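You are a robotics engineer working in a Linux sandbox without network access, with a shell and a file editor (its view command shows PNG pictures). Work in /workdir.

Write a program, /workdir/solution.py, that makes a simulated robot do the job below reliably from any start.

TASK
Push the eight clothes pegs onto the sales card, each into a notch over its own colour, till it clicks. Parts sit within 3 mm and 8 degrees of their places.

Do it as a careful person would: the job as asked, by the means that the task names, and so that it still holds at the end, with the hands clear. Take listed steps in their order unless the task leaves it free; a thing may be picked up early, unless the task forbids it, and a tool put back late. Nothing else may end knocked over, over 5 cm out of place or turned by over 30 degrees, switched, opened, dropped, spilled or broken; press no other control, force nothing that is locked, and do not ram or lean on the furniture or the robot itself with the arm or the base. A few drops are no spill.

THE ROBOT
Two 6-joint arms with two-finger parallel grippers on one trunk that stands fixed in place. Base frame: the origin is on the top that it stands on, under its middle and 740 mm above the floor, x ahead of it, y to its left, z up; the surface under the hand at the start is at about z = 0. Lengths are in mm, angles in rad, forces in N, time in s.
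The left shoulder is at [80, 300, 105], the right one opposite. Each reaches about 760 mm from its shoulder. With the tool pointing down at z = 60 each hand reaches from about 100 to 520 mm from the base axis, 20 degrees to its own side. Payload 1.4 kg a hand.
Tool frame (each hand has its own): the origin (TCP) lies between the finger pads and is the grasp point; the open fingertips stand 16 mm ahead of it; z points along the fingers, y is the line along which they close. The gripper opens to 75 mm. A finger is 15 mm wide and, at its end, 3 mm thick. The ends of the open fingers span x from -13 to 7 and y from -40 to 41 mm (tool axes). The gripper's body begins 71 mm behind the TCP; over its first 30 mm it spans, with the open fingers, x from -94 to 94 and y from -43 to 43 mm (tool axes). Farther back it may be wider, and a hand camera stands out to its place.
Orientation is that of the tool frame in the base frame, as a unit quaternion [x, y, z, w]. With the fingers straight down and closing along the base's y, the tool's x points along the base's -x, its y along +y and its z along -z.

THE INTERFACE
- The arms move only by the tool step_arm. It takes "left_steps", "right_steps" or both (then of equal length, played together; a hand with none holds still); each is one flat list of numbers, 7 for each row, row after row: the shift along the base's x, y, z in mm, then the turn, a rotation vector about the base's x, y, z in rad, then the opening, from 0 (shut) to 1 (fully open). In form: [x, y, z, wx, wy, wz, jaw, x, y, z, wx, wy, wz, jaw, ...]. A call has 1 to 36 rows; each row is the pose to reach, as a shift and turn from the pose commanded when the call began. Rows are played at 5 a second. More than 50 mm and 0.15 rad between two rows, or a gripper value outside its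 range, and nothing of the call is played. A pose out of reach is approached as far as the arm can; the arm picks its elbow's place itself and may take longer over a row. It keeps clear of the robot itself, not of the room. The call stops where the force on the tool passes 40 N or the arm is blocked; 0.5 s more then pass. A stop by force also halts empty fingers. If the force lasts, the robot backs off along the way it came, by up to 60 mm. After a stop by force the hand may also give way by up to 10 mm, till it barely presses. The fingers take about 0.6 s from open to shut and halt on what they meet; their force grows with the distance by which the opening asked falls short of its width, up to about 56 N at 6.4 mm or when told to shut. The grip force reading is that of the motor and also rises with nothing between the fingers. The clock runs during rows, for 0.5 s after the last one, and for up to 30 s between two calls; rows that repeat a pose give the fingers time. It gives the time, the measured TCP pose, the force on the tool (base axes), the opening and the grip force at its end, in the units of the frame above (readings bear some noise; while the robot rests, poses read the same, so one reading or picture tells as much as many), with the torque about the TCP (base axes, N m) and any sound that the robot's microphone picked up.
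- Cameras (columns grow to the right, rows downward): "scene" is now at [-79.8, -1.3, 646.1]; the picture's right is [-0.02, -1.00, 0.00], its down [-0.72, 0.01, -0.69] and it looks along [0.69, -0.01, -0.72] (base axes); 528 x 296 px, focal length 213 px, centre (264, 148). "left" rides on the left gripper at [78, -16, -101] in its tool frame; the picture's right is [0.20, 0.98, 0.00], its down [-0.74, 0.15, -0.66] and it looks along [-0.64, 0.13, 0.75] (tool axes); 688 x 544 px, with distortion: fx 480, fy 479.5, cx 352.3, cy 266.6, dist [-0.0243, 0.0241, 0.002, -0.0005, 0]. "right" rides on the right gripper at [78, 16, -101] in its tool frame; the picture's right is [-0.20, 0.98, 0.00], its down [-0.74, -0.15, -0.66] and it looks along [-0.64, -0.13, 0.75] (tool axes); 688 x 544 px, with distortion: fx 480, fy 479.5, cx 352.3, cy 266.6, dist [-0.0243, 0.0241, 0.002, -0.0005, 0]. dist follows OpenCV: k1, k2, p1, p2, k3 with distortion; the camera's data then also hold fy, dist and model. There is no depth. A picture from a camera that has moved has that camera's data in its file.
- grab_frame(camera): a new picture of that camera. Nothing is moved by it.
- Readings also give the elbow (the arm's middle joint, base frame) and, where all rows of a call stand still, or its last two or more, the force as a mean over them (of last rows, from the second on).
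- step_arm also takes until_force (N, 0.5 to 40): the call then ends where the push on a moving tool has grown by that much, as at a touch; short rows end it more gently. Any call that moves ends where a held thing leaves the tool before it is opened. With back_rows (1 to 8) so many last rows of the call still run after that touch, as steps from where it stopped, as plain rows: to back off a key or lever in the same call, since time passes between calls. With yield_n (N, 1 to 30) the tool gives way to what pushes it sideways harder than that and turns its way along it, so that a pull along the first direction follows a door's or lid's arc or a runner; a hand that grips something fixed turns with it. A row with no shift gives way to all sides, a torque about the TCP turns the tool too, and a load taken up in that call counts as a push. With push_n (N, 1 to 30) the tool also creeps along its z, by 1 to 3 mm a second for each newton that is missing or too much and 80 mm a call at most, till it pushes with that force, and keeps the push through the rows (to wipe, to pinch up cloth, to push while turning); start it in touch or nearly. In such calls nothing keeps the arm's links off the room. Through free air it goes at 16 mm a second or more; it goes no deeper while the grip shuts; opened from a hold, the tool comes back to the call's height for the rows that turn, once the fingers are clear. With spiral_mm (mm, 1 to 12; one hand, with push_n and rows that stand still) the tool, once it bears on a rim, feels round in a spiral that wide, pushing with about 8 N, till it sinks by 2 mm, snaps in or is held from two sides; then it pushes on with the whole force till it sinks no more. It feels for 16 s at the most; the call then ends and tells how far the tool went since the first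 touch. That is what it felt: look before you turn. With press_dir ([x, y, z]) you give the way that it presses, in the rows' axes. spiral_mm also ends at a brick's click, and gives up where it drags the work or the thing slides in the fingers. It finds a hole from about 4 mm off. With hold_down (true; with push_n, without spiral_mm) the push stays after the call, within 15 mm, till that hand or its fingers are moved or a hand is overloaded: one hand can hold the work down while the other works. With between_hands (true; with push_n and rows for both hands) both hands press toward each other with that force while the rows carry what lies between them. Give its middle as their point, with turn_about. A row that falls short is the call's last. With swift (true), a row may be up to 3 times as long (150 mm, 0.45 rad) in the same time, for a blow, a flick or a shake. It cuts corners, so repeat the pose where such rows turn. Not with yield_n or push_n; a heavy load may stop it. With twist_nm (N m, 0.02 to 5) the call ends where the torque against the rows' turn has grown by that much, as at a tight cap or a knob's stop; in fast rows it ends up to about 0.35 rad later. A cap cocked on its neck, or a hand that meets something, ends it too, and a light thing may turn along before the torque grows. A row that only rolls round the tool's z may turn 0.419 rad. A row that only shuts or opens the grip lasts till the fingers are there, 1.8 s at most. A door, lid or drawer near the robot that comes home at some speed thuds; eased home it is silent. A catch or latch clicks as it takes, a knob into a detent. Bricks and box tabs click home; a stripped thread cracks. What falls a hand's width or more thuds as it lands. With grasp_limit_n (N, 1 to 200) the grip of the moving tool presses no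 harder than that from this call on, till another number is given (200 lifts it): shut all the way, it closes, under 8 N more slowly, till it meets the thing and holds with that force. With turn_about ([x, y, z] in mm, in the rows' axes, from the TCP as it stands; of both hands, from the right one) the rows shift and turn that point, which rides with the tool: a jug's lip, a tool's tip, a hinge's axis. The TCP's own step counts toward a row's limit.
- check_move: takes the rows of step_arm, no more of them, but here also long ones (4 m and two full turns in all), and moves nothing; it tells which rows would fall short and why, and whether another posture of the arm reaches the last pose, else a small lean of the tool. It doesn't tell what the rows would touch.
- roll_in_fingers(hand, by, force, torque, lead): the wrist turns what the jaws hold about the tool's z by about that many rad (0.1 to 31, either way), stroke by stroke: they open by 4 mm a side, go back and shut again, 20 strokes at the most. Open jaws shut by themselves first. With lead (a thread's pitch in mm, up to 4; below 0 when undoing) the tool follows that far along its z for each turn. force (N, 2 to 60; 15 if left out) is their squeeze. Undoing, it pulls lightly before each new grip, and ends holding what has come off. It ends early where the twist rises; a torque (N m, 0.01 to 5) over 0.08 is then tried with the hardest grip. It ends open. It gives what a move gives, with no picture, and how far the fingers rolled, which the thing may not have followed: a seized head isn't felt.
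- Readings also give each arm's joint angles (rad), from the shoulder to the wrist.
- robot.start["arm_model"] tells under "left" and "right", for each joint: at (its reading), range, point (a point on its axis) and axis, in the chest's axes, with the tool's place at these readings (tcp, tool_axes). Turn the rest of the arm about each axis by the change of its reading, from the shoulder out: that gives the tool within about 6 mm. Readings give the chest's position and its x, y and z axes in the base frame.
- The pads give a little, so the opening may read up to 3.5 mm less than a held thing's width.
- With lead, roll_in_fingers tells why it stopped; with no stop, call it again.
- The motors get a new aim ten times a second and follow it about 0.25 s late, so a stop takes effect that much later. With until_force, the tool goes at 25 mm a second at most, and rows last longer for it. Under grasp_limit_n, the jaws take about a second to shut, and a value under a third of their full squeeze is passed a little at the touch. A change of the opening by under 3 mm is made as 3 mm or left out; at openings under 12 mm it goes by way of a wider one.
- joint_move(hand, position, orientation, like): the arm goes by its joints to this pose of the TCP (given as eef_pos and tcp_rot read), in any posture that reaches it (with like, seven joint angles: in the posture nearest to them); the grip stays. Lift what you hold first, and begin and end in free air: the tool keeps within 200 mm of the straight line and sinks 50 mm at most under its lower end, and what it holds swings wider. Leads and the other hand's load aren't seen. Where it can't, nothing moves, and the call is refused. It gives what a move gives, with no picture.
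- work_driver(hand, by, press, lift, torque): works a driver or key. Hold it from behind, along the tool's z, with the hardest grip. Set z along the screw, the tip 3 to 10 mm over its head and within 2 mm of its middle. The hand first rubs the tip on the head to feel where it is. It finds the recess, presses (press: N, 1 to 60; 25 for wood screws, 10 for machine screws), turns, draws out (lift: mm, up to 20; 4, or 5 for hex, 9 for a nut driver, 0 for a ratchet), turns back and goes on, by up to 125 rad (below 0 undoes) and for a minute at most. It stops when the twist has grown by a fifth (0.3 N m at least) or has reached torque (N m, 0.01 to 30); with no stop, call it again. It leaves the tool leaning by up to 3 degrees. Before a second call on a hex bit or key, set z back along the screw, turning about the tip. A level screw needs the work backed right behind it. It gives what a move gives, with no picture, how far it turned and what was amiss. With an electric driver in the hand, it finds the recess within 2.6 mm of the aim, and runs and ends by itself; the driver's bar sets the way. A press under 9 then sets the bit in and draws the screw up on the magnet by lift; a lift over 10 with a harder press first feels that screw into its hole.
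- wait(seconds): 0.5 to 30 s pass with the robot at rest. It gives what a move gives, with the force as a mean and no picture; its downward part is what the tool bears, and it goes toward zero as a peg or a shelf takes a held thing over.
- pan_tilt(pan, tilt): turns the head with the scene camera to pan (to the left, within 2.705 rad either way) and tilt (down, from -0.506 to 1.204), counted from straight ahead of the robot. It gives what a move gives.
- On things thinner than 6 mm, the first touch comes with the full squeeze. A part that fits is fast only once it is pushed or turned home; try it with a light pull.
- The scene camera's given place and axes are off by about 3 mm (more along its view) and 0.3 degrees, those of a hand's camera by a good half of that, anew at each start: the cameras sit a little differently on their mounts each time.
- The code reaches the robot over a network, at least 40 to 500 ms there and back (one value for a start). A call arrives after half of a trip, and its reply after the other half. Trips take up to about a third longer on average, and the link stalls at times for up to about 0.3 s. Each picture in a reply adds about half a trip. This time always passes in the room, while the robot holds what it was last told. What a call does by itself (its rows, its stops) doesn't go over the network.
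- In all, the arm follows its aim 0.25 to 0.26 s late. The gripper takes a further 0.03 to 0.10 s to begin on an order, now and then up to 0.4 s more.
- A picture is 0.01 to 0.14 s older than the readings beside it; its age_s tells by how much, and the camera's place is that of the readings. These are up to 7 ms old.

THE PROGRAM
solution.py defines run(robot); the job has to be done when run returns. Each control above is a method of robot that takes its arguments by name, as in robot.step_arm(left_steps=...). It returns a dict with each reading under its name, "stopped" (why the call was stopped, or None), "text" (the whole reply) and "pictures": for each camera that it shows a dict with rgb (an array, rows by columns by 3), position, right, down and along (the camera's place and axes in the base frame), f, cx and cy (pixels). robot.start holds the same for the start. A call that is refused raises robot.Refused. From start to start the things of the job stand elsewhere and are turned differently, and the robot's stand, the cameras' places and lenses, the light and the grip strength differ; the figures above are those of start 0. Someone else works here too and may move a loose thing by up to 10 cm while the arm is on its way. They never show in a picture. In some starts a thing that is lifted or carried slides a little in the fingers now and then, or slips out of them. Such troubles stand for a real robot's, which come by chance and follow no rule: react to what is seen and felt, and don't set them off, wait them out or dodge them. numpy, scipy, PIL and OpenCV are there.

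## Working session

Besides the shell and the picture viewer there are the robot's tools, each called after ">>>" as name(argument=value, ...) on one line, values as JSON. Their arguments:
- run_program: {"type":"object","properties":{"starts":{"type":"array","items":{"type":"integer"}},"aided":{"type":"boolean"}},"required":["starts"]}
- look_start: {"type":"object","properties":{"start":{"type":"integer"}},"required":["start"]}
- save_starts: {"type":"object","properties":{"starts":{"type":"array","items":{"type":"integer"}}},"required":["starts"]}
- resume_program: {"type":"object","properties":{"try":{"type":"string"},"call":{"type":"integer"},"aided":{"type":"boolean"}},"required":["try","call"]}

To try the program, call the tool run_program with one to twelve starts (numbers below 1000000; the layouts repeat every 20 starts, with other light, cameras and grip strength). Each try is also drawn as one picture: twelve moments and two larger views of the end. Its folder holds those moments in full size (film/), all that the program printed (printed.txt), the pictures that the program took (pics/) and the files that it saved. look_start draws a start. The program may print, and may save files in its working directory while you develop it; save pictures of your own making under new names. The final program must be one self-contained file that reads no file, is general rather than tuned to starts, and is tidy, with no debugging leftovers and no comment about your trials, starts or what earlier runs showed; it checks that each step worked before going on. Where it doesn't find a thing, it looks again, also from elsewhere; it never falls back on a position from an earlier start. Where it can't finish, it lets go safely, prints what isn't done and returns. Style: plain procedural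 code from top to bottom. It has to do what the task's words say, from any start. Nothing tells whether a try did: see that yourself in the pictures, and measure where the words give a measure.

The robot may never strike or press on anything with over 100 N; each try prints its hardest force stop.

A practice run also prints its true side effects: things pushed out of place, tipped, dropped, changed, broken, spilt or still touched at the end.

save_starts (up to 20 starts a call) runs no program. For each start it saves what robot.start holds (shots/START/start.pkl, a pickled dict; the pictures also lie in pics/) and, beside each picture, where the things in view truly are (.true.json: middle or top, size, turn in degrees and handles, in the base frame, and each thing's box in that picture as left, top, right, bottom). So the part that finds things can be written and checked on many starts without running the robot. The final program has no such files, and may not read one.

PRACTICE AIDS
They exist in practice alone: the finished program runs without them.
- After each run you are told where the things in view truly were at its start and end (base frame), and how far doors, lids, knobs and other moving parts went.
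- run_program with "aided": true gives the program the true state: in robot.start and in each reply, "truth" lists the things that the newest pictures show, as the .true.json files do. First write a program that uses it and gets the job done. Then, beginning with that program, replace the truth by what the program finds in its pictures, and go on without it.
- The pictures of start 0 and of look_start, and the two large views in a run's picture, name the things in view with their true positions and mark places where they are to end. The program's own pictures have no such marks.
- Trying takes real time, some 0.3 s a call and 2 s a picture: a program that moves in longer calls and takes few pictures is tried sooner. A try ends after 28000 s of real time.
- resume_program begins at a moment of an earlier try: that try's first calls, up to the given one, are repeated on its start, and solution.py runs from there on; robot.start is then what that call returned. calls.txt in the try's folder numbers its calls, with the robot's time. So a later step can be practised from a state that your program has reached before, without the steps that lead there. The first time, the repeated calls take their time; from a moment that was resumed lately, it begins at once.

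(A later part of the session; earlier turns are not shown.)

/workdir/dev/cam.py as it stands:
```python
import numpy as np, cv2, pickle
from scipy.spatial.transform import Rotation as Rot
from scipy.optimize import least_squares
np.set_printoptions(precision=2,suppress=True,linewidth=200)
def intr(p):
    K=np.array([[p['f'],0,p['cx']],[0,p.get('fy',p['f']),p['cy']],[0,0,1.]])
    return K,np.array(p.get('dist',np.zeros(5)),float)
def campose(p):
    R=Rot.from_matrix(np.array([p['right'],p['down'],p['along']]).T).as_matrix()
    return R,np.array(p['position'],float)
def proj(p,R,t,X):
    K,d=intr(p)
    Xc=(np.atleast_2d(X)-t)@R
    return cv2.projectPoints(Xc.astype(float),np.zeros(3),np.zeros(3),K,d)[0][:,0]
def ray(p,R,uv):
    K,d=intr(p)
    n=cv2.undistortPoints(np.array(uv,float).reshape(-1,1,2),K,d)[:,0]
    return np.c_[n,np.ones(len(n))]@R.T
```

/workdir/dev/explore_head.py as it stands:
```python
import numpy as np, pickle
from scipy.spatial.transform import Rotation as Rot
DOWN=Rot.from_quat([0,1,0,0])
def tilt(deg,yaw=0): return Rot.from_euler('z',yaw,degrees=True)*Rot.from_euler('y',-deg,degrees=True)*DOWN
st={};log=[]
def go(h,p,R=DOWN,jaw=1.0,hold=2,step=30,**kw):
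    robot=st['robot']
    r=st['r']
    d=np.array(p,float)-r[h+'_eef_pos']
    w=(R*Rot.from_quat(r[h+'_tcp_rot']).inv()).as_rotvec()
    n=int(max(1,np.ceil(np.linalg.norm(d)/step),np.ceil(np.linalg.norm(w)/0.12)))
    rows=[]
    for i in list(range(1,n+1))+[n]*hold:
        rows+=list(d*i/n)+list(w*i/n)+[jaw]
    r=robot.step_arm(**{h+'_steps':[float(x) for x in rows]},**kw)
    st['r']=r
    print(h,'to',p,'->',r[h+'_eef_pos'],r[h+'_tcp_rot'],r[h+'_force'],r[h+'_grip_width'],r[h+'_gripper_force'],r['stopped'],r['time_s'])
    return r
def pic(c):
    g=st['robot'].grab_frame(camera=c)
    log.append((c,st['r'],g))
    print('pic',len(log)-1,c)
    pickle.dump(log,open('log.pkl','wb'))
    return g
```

View /tmp/a.png

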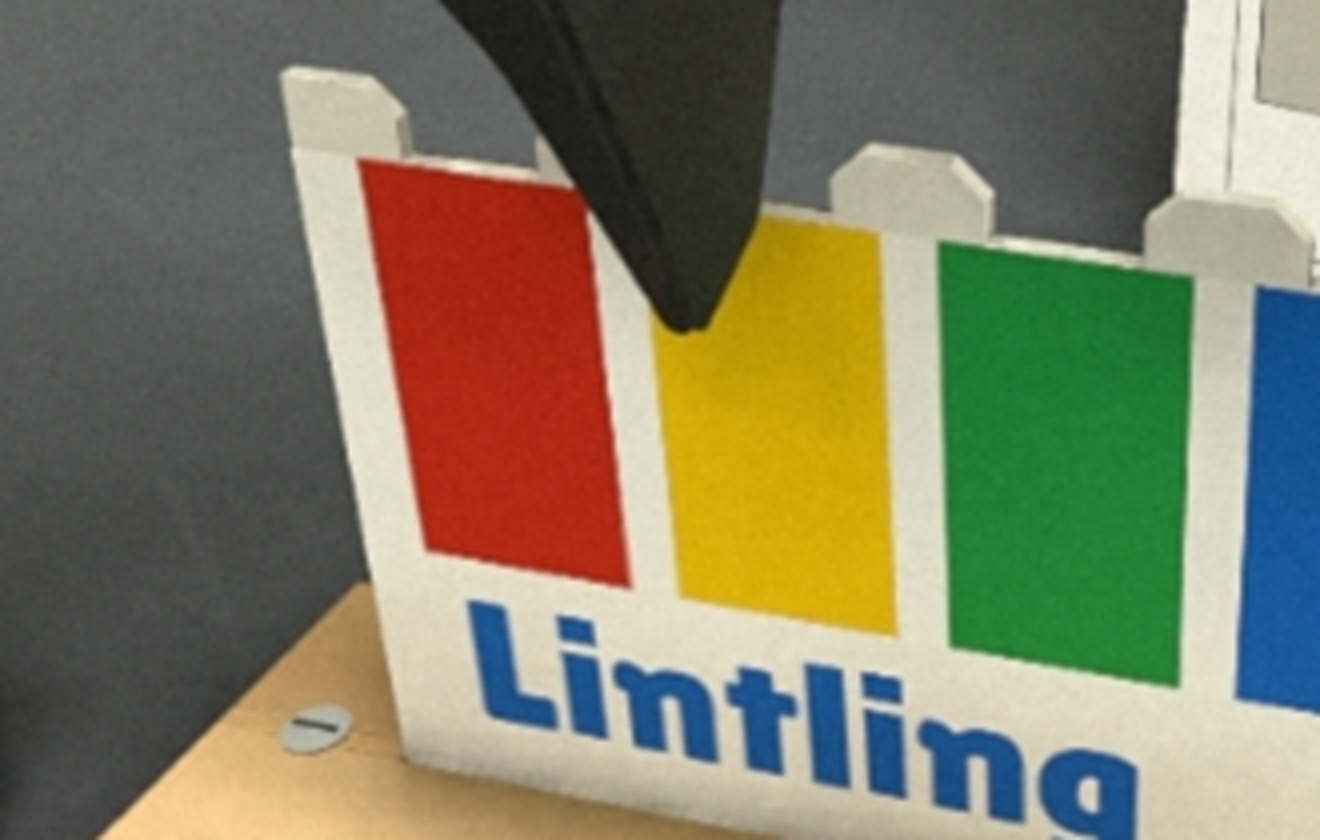

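View /tmp/b.png

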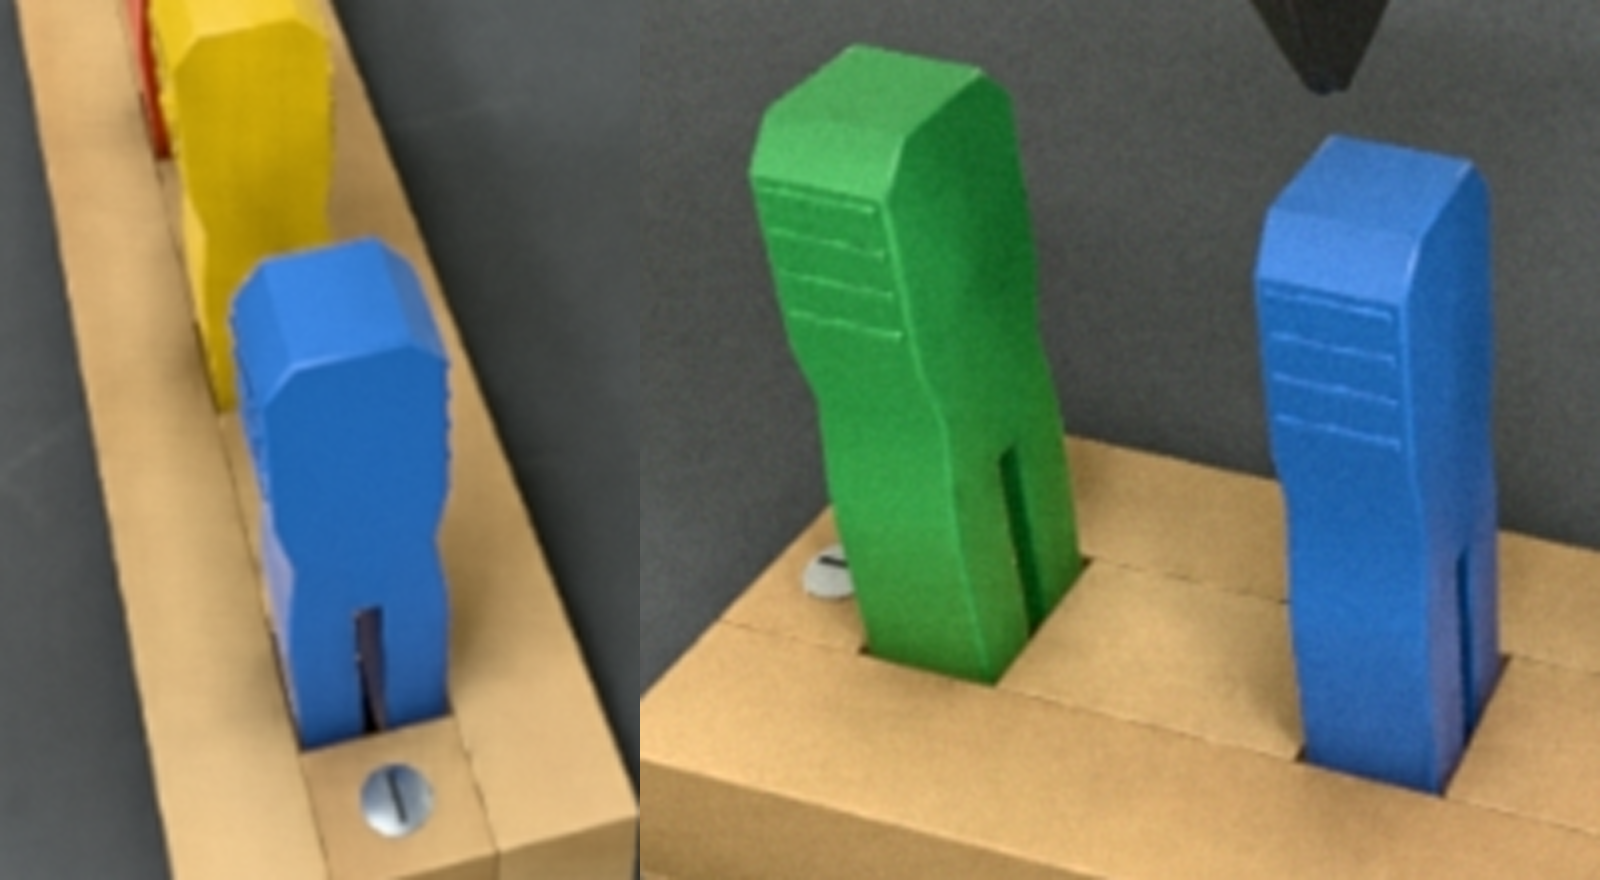

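```bash
cd /workdir; cat > dev/m1.py <<'E'
import sys; sys.path.insert(0,'/workdir/dev')
from cam import *
from scipy.ndimage import map_coordinates
log=pickle.load(open('/workdir/runs/004_start0/log.pkl','rb'))
def chroma(rgb):
    a=rgb.astype(float); return (a.max(2)-a.min(2))
def edges(p,R,t,pitch,w,z0,z1,rng):
    rgb=p['rgb'].astype(float); out=[]
    for k in range(8):
        yc=(3.5-k)*pitch
        for side,(a,b,n) in enumerate([((yc-w/2,z0),(yc-w/2,z1),(-1,0)),((yc+w/2,z0),(yc+w/2,z1),(1,0)),((yc-w/2,z0),(yc+w/2,z0),(0,-1)),((yc-w/2,z1),(yc+w/2,z1),(0,1))]):
            for s in np.linspace(.15,.85,10):
                q=np.array(a)*(1-s)+np.array(b)*s
                X=np.array([[259,q[0],q[1]],[259,q[0]+n[0]*.1,q[1]+n[1]*.1]])
                u=proj(p,R,t,X); d=u[1]-u[0]; d/=np.linalg.norm(d)
                ss=np.arange(-rng,rng+.01,.25)
                P=u[0]+ss[:,None]*d
                if P.min()<1 or P[:,0].max()>686 or P[:,1].max()>542: continue
                v=np.array([map_coordinates(rgb[...,c],[P[:,1],P[:,0]],order=1) for c in range(3)]).T
                if v[0].max()-v[0].min()<50 or v[-1].min()<120: continue
                f=(v-v[0])@(v[-1]-v[0])/np.sum((v[-1]-v[0])**2)
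                i=np.argmax(f>.5); e=ss[i-1]+.25*(.5-f[i-1])/(f[i]-f[i-1])
                out.append((k,side,*(u[0]+e*d)))
    return np.array(out)
# initial correspondences from patch corners in picture 5
p=log[5][2]['pictures']['left']
uv=np.array([[570,260],[553.5,162.5],[502.5,153],[425,239.5],[423,138.5],[365.5,128],[127,86],[195,97],[94,192]],float)
def M(k,s,z): return [259,(3.5-k)*27+s*11,z]
X=np.array([M(0,1,96),M(0,1,54),M(0,-1,54),M(2,1,96),M(2,1,54),M(2,-1,54),M(5,-1,54),M(5,1,54),M(5,-1,96)],float)
R0,t0=campose(p)
def pose(x): return Rot.from_rotvec(x[:3]).as_matrix()@R0,t0+x[3:6]
s=least_squares(lambda x:(proj(p,*pose(x),X)-uv).ravel(),np.zeros(6)); print(np.degrees(s.x[:3]),s.x[3:],s.fun)
x=np.r_[s.x,22,54]
for rng in (8,4,3):
    E=edges(p,*pose(x),27,x[6],x[7],96,rng)
    def res(x):
        R,t=pose(x); d=ray(p,R,E[:,2:]); P=t+d*((259-t[0])/d[:,0])[:,None]
        yc=(3.5-E[:,0])*27
        return np.choose(E[:,1].astype(int),[P[:,1]-(yc-x[6]/2),P[:,1]-(yc+x[6]/2),P[:,2]-x[7],P[:,2]-96])
    s=least_squares(res,x,loss='soft_l1',f_scale=.1);x=s.x
    print(len(E),np.degrees(x[:3]),x[3:],np.std(s.fun))
R,t=pose(x)
yy,zz=np.meshgrid(np.arange(120,-40,-.1),np.arange(112,10,-.1))
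u=proj(p,R,t,np.c_[np.full(yy.size,259.),yy.ravel(),zz.ravel()]).reshape(*yy.shape,2).astype(np.float32)
im=cv2.remap(p['rgb'][:,:,::-1].copy(),u[...,0],u[...,1],cv2.INTER_CUBIC)
for y in range(120,-40,-10):
    cv2.line(im,((120-y)*10,0),((120-y)*10,25),(0,0,255),1); cv2.putText(im,str(y),((120-y)*10,40),0,.5,(0,0,255))
for z in range(110,10,-10):
    cv2.line(im,(0,(112-z)*10),(25,(112-z)*10),(0,0,255),1); cv2.putText(im,str(z),(28,(112-z)*10),0,.5,(0,0,255))
cv2.imwrite('/tmp/a.png',im)
E
python dev/m1.py
```

```text
[2.71 0.29 1.88] [  8.31   5.03 -10.33] [-0.13  0.05  0.4   0.19 -0.24  0.06  0.39 -0.29 -0.29 -0.15 -0.69 -0.23  0.22 -0.68  0.79  0.49 -0.43  0.51]
233 [2.75 0.89 1.76] [ 9.28  5.38 -9.16 21.97 53.37] 0.06620790281174532
247 [2.72 0.94 1.74] [ 9.36  5.47 -8.98 21.97 53.43] 0.06138953583307925
270 [2.75 0.95 1.75] [ 9.38  5.38 -9.   21.98 53.39] 0.054286947446707694
```

View /tmp/a.png

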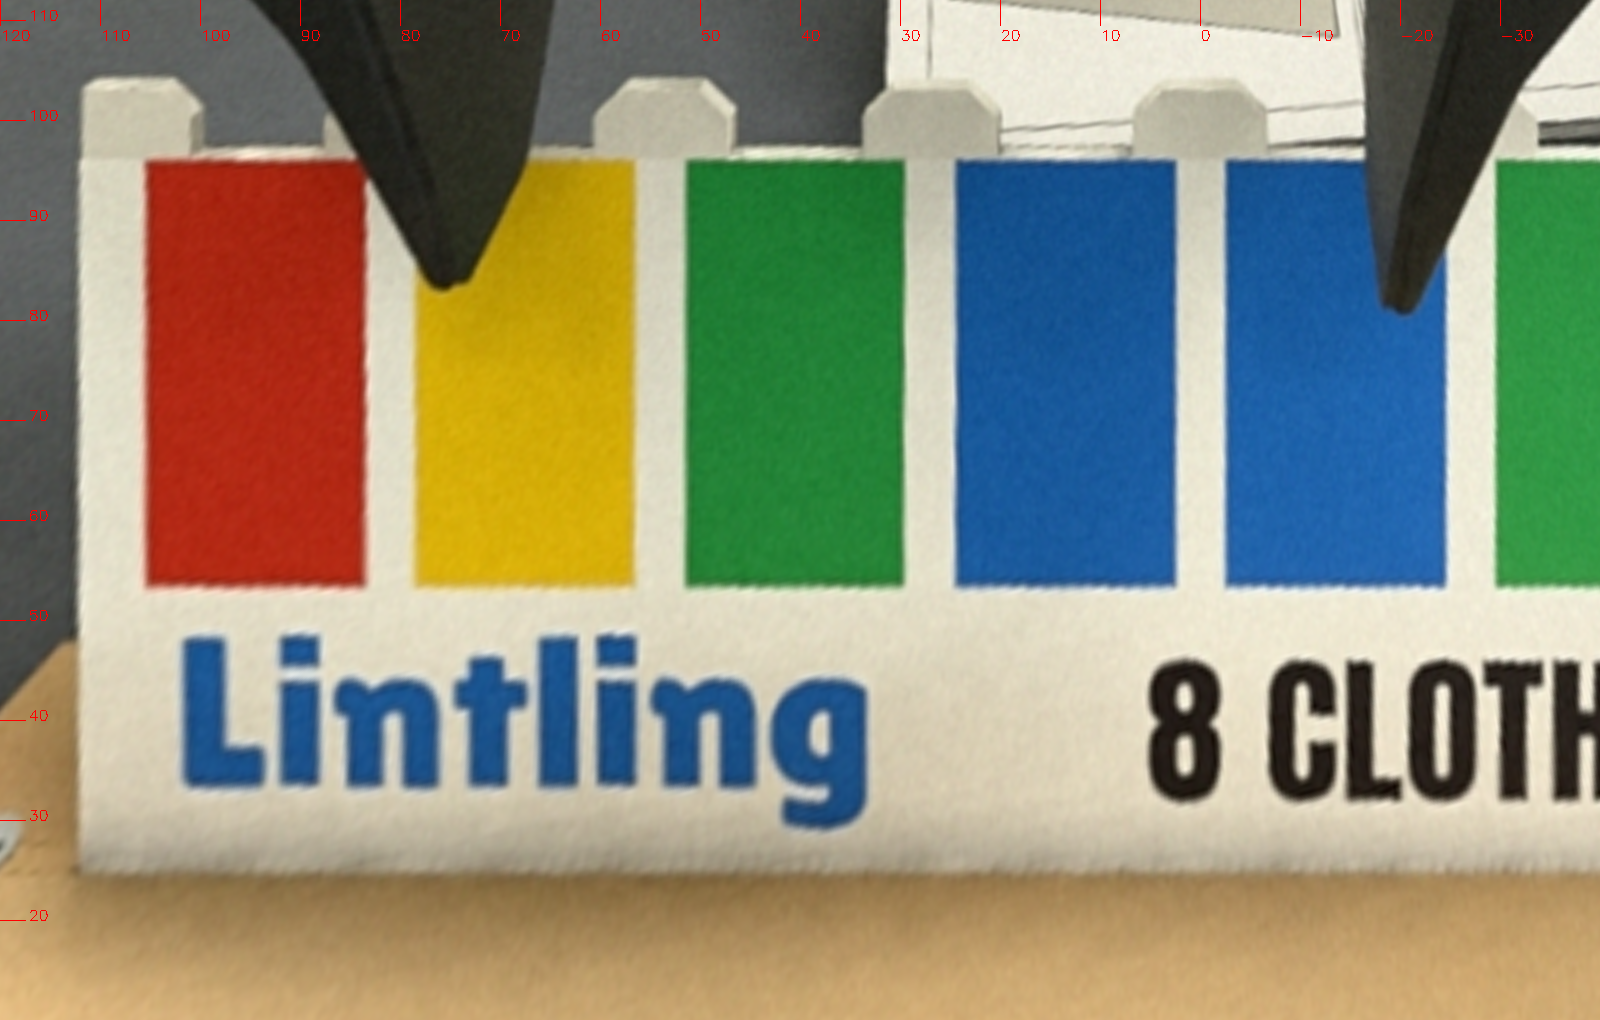

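```bash
cd /workdir; cat > dev/m2.py <<'E'
import sys; sys.path.insert(0,'/workdir/dev')
from cam import *
log=pickle.load(open('/workdir/runs/004_start0/log.pkl','rb'))
p=log[2][2]['pictures']['left']
def z(u,v): # from the zoomed, flipped crop
    return (420+(960-(u-640))/4-.5, 20+(880-v)/4-.5)
# (peg y, x sign / key, y side, uv)
obs=[(318,'tb',6,z(855,45)),(318,'tb',-6,z(980,68)),(318,'tf',6,z(765,110)),(318,'tf',-6,z(908,137)),(318,'sf',6,z(751,175)),(318,'sf',-6,z(887,202)),
(318,'rf',6,z(868,652)),(318,'rf',-6,z(993,683)),(318,'rb',-6,z(1083,562)),
(276,'tb',6,z(1334,135)),(276,'tb',-6,z(1472,160)),(276,'tf',6,z(1268,210)),(276,'tf',-6,z(1417,238)),(276,'sf',6,z(1255,272)),(276,'sf',-6,z(1407,302)),
(276,'rf',6,z(1307,760)),(276,'rf',-6,z(1442,793)),
(234,'tb',6,(357.5,181)),(234,'tb',-6,(317,174.5)),(192,'tb',6,(210.5,154)),(192,'tb',-6,(169,147.5)),(234,'rf',6,(374.5,19)),(234,'rf',-6,(338.5,12))]
R0,t0=campose(p)
def pose(x): return Rot.from_rotvec(x[:3]).as_matrix()@R0,t0+x[3:6]
def pts(x):
    k={'tb':(x[6],78),'tf':(-x[6],78),'sf':(-8,x[7]),'rf':(-8,x[8]),'rb':(8,x[8])}
    return np.array([(240+k[o[1]][0],o[0]+o[2],k[o[1]][1]) for o in obs])
uv=np.array([o[3] for o in obs])
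s=least_squares(lambda x:(proj(p,*pose(x),pts(x))-uv).ravel(),np.r_[np.zeros(6),5,75,20],loss='soft_l1')
print(np.degrees(s.x[:3]),s.x[3:],s.fun)
R,t=pose(s.x)
r=log[2][1]
dR=R@R0.T
print('true tcp',dR@(np.array(r['left_eef_pos'])-t0)+t,'read',r['left_eef_pos'])
xx,zz=np.meshgrid(np.arange(225,255,.08),np.arange(82,10,-.08))
ims=[]
for y in (312,270,198):
    u=proj(p,R,t,np.c_[xx.ravel(),np.full(xx.size,y),zz.ravel()]).reshape(*xx.shape,2).astype(np.float32)
    im=cv2.remap(p['rgb'][:,:,::-1].copy(),u[...,0],u[...,1],cv2.INTER_CUBIC)
    for zq in range(80,10,-5):
        v=int((82-zq)/.08);cv2.line(im,(0,v),(25,v),(0,0,255),1); cv2.putText(im,str(zq),(28,v),0,.5,(0,0,255))
    ims.append(im)
cv2.imwrite('/tmp/a.png',np.hstack(ims))
E
python dev/m2.py
```

```text
[0.61 2.75 1.68] [ 6.08  0.79 -1.47  4.99 74.2  21.64] [ 0.22 -0.18 -1.36 -0.6  -0.57 -0.05  0.68 -0.07  0.42  0.69 -0.24  0.41 -0.57 -0.69  0.52 -0.34 -2.48  2.39  1.1   0.01 -0.54 -0.48  0.07  0.43 -0.84 -0.01  0.72 -0.52  0.38 -0.75  0.43 -0.37  1.37
 -0.13 -1.44  0.47 -0.76 -0.32  1.46  1.26 -0.69 -0.11  0.23  1.39  0.46 -0.19]
true tcp [241.22 239.42 101.26] read [238.6, 234.7, 107.9]
```

View /tmp/a.png

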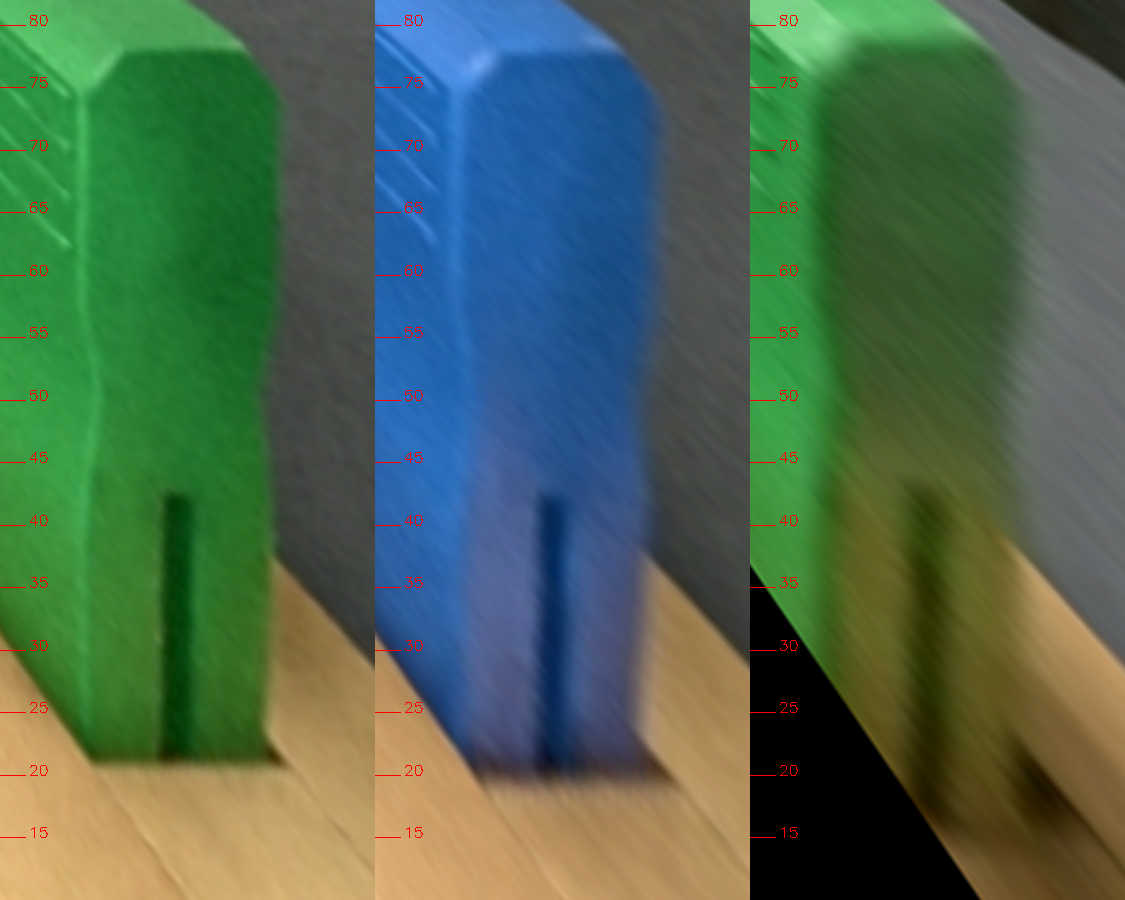

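```bash
cd /workdir; cat dev/explore_head.py - > solution.py <<'E'
def peg(g,near):
    t=min([t for t in g['truth'] if t['name']=='clothes peg'],key=lambda t:np.linalg.norm(np.array(t['centre'])-near))
    print('   ',t)
def run(robot):
    st['r']=robot.start; st['robot']=robot
    off=np.array([2.6,4.7,-6.6]); dR=Rot.from_rotvec(np.radians([0.6,2.75,1.7]))
    R=dR.inv()*tilt(22)
    go('left',[260,255,150],R)
    go('left',np.array([240,234,110])-off,R,jaw=.42); pic('left')
    go('left',np.array([240,234,68])-off,R,jaw=.42,step=10);
    go('left',np.array([240,234,68])-off,R,jaw=.42,step=10); pic('left')
    r=robot.step_arm(left_steps=[0,0,0,0,0,0,0]*4); st['r']=r; print(r['text']); peg(pic('left'),[240,234,42])
    go('left',np.array([240,234,100])-off,R,jaw=0,step=8); peg(pic('left'),[240,234,72])
    go('left',np.array([240,234,180])-off,R,jaw=0); peg(pic('left'),[240,234,150])
    go('left',np.array([230,94,180])-off,R,jaw=0); peg(pic('left'),[240,94,150])
    go('left',np.array([258,94,180])-off,R,jaw=0); peg(pic('left'),[240,94,150])
    go('right',[300,-300,160],tilt(10))
    go('right',[250,-150,170],tilt(40,90))
    go('right',[255,-20,140],tilt(45,90)); pic('right')
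    go('right',[240,0,140],tilt(55,80)); pic('right')
    go('right',[220,0,150],tilt(60,60)); pic('right')
    pic('scene')
E
```

```text
(no output)
```

>>> run_program(starts=[0], aided=true)

```text
start 0: the program ran to its end; ended at 31 s after 25 calls; force stops 0; side effects: red peg is still touched; picture: runs/005_start0/film.png
truly, at the start (base frame, mm): clothes peg middle [240.0, 234.0, 42.0], turned -90.0 degrees; clothes peg middle [240.0, -192.0, 42.0], turned -90.0 degrees; clothes peg middle [240.0, 318.0, 42.0], turned -90.0 degrees; clothes peg middle [240.0, -318.0, 42.0], turned -90.0 degrees; clothes peg middle [240.0, 276.0, 42.0], turned -90.0 degrees; clothes peg middle [240.0, 192.0, 42.0], turned -90.0 degrees; clothes peg middle [240.0, -276.0, 42.0], turned -90.0 degrees; clothes peg middle [240.0, -234.0, 42.0], turned -90.0 degrees; leaflet middle [538.0, -126.0, 133.0], turned -82.0 degrees; sales card carton middle [630.0, -520.0, 70.0], turned -93.0 degrees; sales card middle [260.0, 0.0, 55.0], turned -90.0 degrees
truly, at the end (base frame, mm): clothes peg middle [260.0, 97.0, 154.0], turned -90.0 degrees; clothes peg middle [240.0, -192.0, 42.0], turned -90.0 degrees; clothes peg middle [240.0, 318.0, 42.0], turned -90.0 degrees; clothes peg middle [240.0, 276.0, 42.0], turned -90.0 degrees; clothes peg middle [240.0, 192.0, 42.0], turned -90.0 degrees; sales card middle [260.0, 0.0, 55.0], turned -90.0 degrees; leaflet middle [538.0, -126.0, 133.0], turned -82.0 degrees

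left_joint angles: [0.431, -0.545, 0.0, 2.433, 0.855, 1.728, 0.374]
left_elbow: [-46.1, 348.9, 331.0]
right_eef_pos: [397.7, -296.7, 117.2]
right_tcp_rot: [-0.001, 1.0, 0.002, -0.019]
right_force: [0.5, 0.0, 0.7]
right_mean force: [-0.06, 0.17, -0.04]
right_moment: [0.0, 0.0, -0.03]
right_grip_width: 75.1
right_gripper_force: 0.1
right_joint angles: [0.007, 0.466, 0.0, 1.286, 1.428, 1.567, 0.005]
right_elbow: [199.0, -298.9, 340.9]
left joints allow a turn about the tool's z of: [0.349, -1.745]
chest position: [0.1, 0.0, 105.1]
chest axes: [[1.0, 0.0, 0.0], [0.0, 1.0, 0.0], [0.0, 0.0, 1.0]]
head pan, tilt: [-0.016, 0.81]
pic 2 left
    {'name': 'clothes peg', 'centre': [240.0, 234.0, 42.0], 'size': [12.0, 16.0, 72.0], 'yaw': -90.0, 'tilt': 1, 'foot_top_z': [6.0, 78.0]}
left to [237.4 229.3 106.6] -> [236.9, 229.5, 104.1] [0.014, 0.977, -0.006, 0.212] [1.0, 0.2, -1.1] 11.2 56.5 None 11.8
pic 3 left
    {'name': 'clothes peg', 'centre': [240.0, 234.0, 73.0], 'size': [12.0, 16.0, 72.0], 'yaw': -90.0, 'tilt': 0, 'foot_top_z': [37.0, 109.0]}
left to [237.4 229.3 186.6] -> [237.8, 230.3, 187.4] [0.014, 0.976, -0.01, 0.218] [-0.7, 0.9, -0.7] 11.2 56.1 None 13.7
pic 4 left
    {'name': 'clothes peg', 'centre': [240.0, 234.0, 156.0], 'size': [12.0, 16.0, 72.0], 'yaw': -90.0, 'tilt': 1, 'foot_top_z': [120.0, 192.0]}
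left to [227.4  89.3 186.6] -> [226.3, 89.3, 187.4] [0.015, 0.977, -0.007, 0.212] [-0.6, 1.4, -0.9] 11.2 55.9 None 16.1
pic 5 left
    {'name': 'clothes peg', 'centre': [232.0, 98.0, 155.0], 'size': [12.0, 16.0, 72.0], 'yaw': -90.0, 'tilt': 2, 'foot_top_z': [118.0, 191.0]}
left to [255.4  89.3 186.6] -> [255.1, 89.6, 186.5] [0.011, 0.976, -0.004, 0.216] [-0.6, 1.2, -0.4] 11.2 56.0 None 17.7
pic 6 left
    {'name': 'clothes peg', 'centre': [260.0, 97.0, 154.0], 'size': [12.0, 16.0, 72.0], 'yaw': -90.0, 'tilt': 2, 'foot_top_z': [118.0, 190.0]}
right to [300, -300, 160] -> [299.7, -299.4, 160.1] [0.0, 0.996, 0.002, 0.084] [0.5, 0.0, 0.0] 75.1 0.1 None 19.9
right to [250, -150, 170] -> [251.0, -152.0, 169.7] [-0.662, 0.666, 0.24, 0.245] [-1.4, 0.4, 0.6] 75.1 0.1 None 23.7
right to [255, -20, 140] -> [253.3, -20.2, 140.6] [0.653, -0.652, -0.274, -0.272] [-0.4, -0.5, -0.2] 75.1 0.1 None 25.8
pic 7 right
right to [240, 0, 140] -> [240.9, 0.9, 139.2] [-0.572, 0.679, 0.297, 0.352] [0.9, 0.7, -0.2] 75.1 0.2 None 27.8
pic 8 right
right to [220, 0, 150] -> [220.9, 0.7, 150.3] [-0.434, 0.75, 0.249, 0.432] [0.5, 1.6, -0.2] 75.1 0.0 None 30.0
pic 9 right
pic 10 scene
```

```bash
cd /workdir; head -20 runs/005_start0/printed.txt; python - <<'E'
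import pickle,cv2,numpy as np
log=pickle.load(open('/workdir/runs/005_start0/log.pkl','rb'))
ims=[g['pictures'][c]['rgb'][:,:,::-1][::-1,::-1] for c,r,g in log]
cv2.imwrite('/tmp/a.png',np.vstack([np.hstack([ims[1],ims[2]]),np.hstack([ims[4],ims[6]])]))
cv2.imwrite('/tmp/b.png',np.vstack([np.hstack([ims[7],ims[8]]),np.hstack([ims[9],ims[5]])]))
E
```

```text
left to [260, 255, 150] -> [260.9, 255.1, 150.6] [0.012, 0.977, -0.008, 0.213] [0.7, 0.4, 0.7] 75.1 0.1 None 2.0
left to [237.4 229.3 116.6] -> [236.6, 229.1, 116.8] [0.017, 0.976, -0.009, 0.215] [0.9, 0.0, 2.2] 31.6 0.0 None 3.5
pic 0 left
left to [237.4 229.3  74.6] -> [237.3, 228.9, 75.7] [0.012, 0.976, -0.009, 0.216] [-0.2, -0.6, 0.8] 31.6 0.1 None 5.9
left to [237.4 229.3  74.6] -> [237.1, 229.2, 73.3] [0.013, 0.977, -0.006, 0.211] [0.6, 0.2, -0.7] 31.6 0.0 None 7.2
pic 1 left
time_s: 9.4
left_eef_pos: [237.2, 229.6, 73.3]
left_tcp_rot: [0.013, 0.977, -0.007, 0.211]
left_force: [0.0, -1.4, -1.0]
left_mean force: [0.27, -0.83, 0.28]
left_moment: [-0.01, -0.02, 0.0]
left_grip_width: 11.2
left_gripper_force: 55.3
left_joint angles: [0.431, -0.545, 0.0, 2.433, 0.855, 1.728, 0.374]
left_elbow: [-46.1, 348.9, 331.0]
right_eef_pos: [397.7, -296.7, 117.2]
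right_tcp_rot: [-0.001, 1.0, 0.002, -0.019]
right_force: [0.5, 0.0, 0.7]
right_mean force: [-0.06, 0.17, -0.04]
```

View /tmp/a.png

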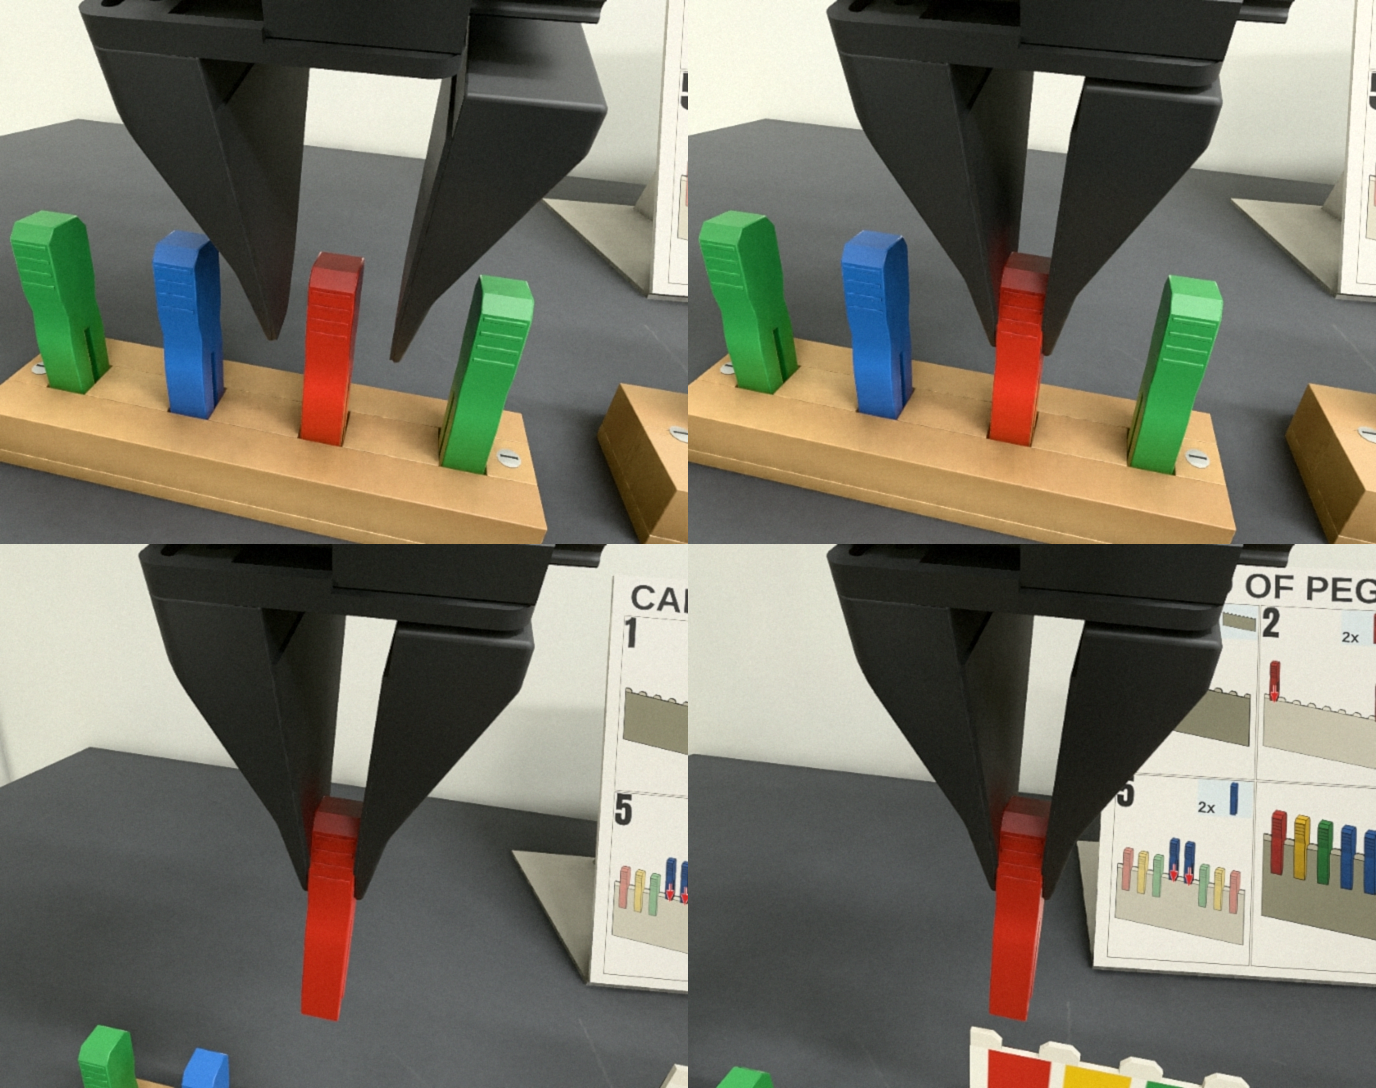

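View /tmp/b.png

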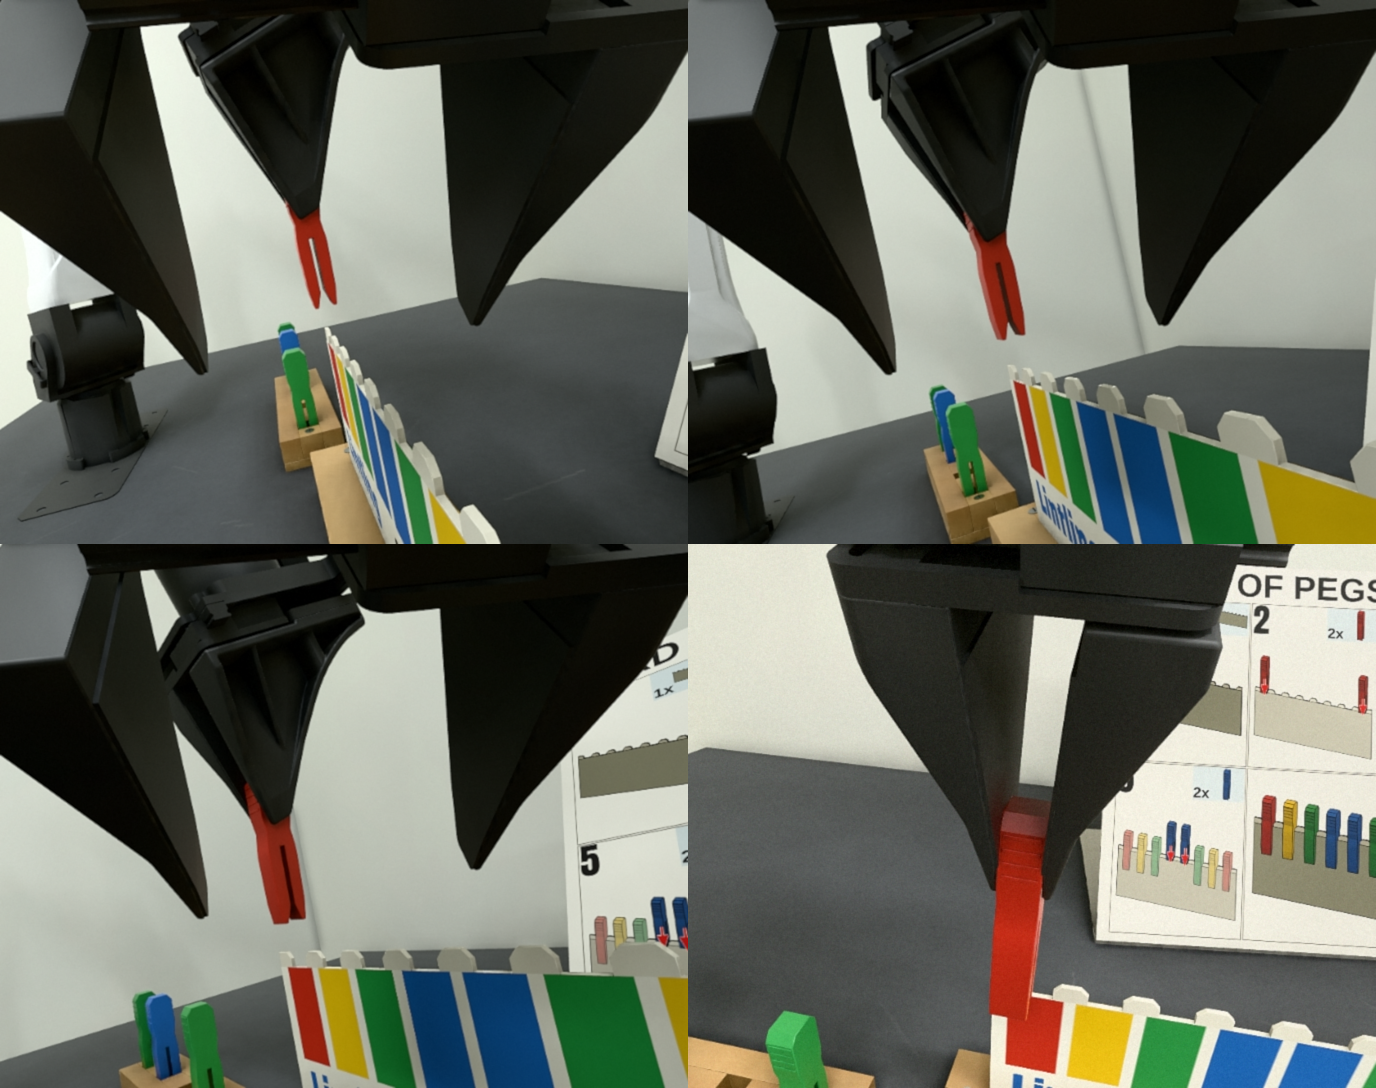

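```bash
cd /workdir; python - <<'E'
import pickle,cv2,numpy as np
log=pickle.load(open('/workdir/runs/005_start0/log.pkl','rb'))
ims=[g['pictures'][c]['rgb'][:,:,::-1][::-1,::-1] for c,r,g in log]
a=cv2.resize(ims[7][190:320,275:355],None,fx=8,fy=8,interpolation=cv2.INTER_CUBIC)
b=cv2.resize(ims[6][235:495,280:400],None,fx=4,fy=4,interpolation=cv2.INTER_CUBIC)
c=cv2.resize(ims[5][235:495,280:400],None,fx=4,fy=4,interpolation=cv2.INTER_CUBIC)
cv2.imwrite('/tmp/a.png',np.hstack([a,b,c]))
E
```

```text
(no output)
```

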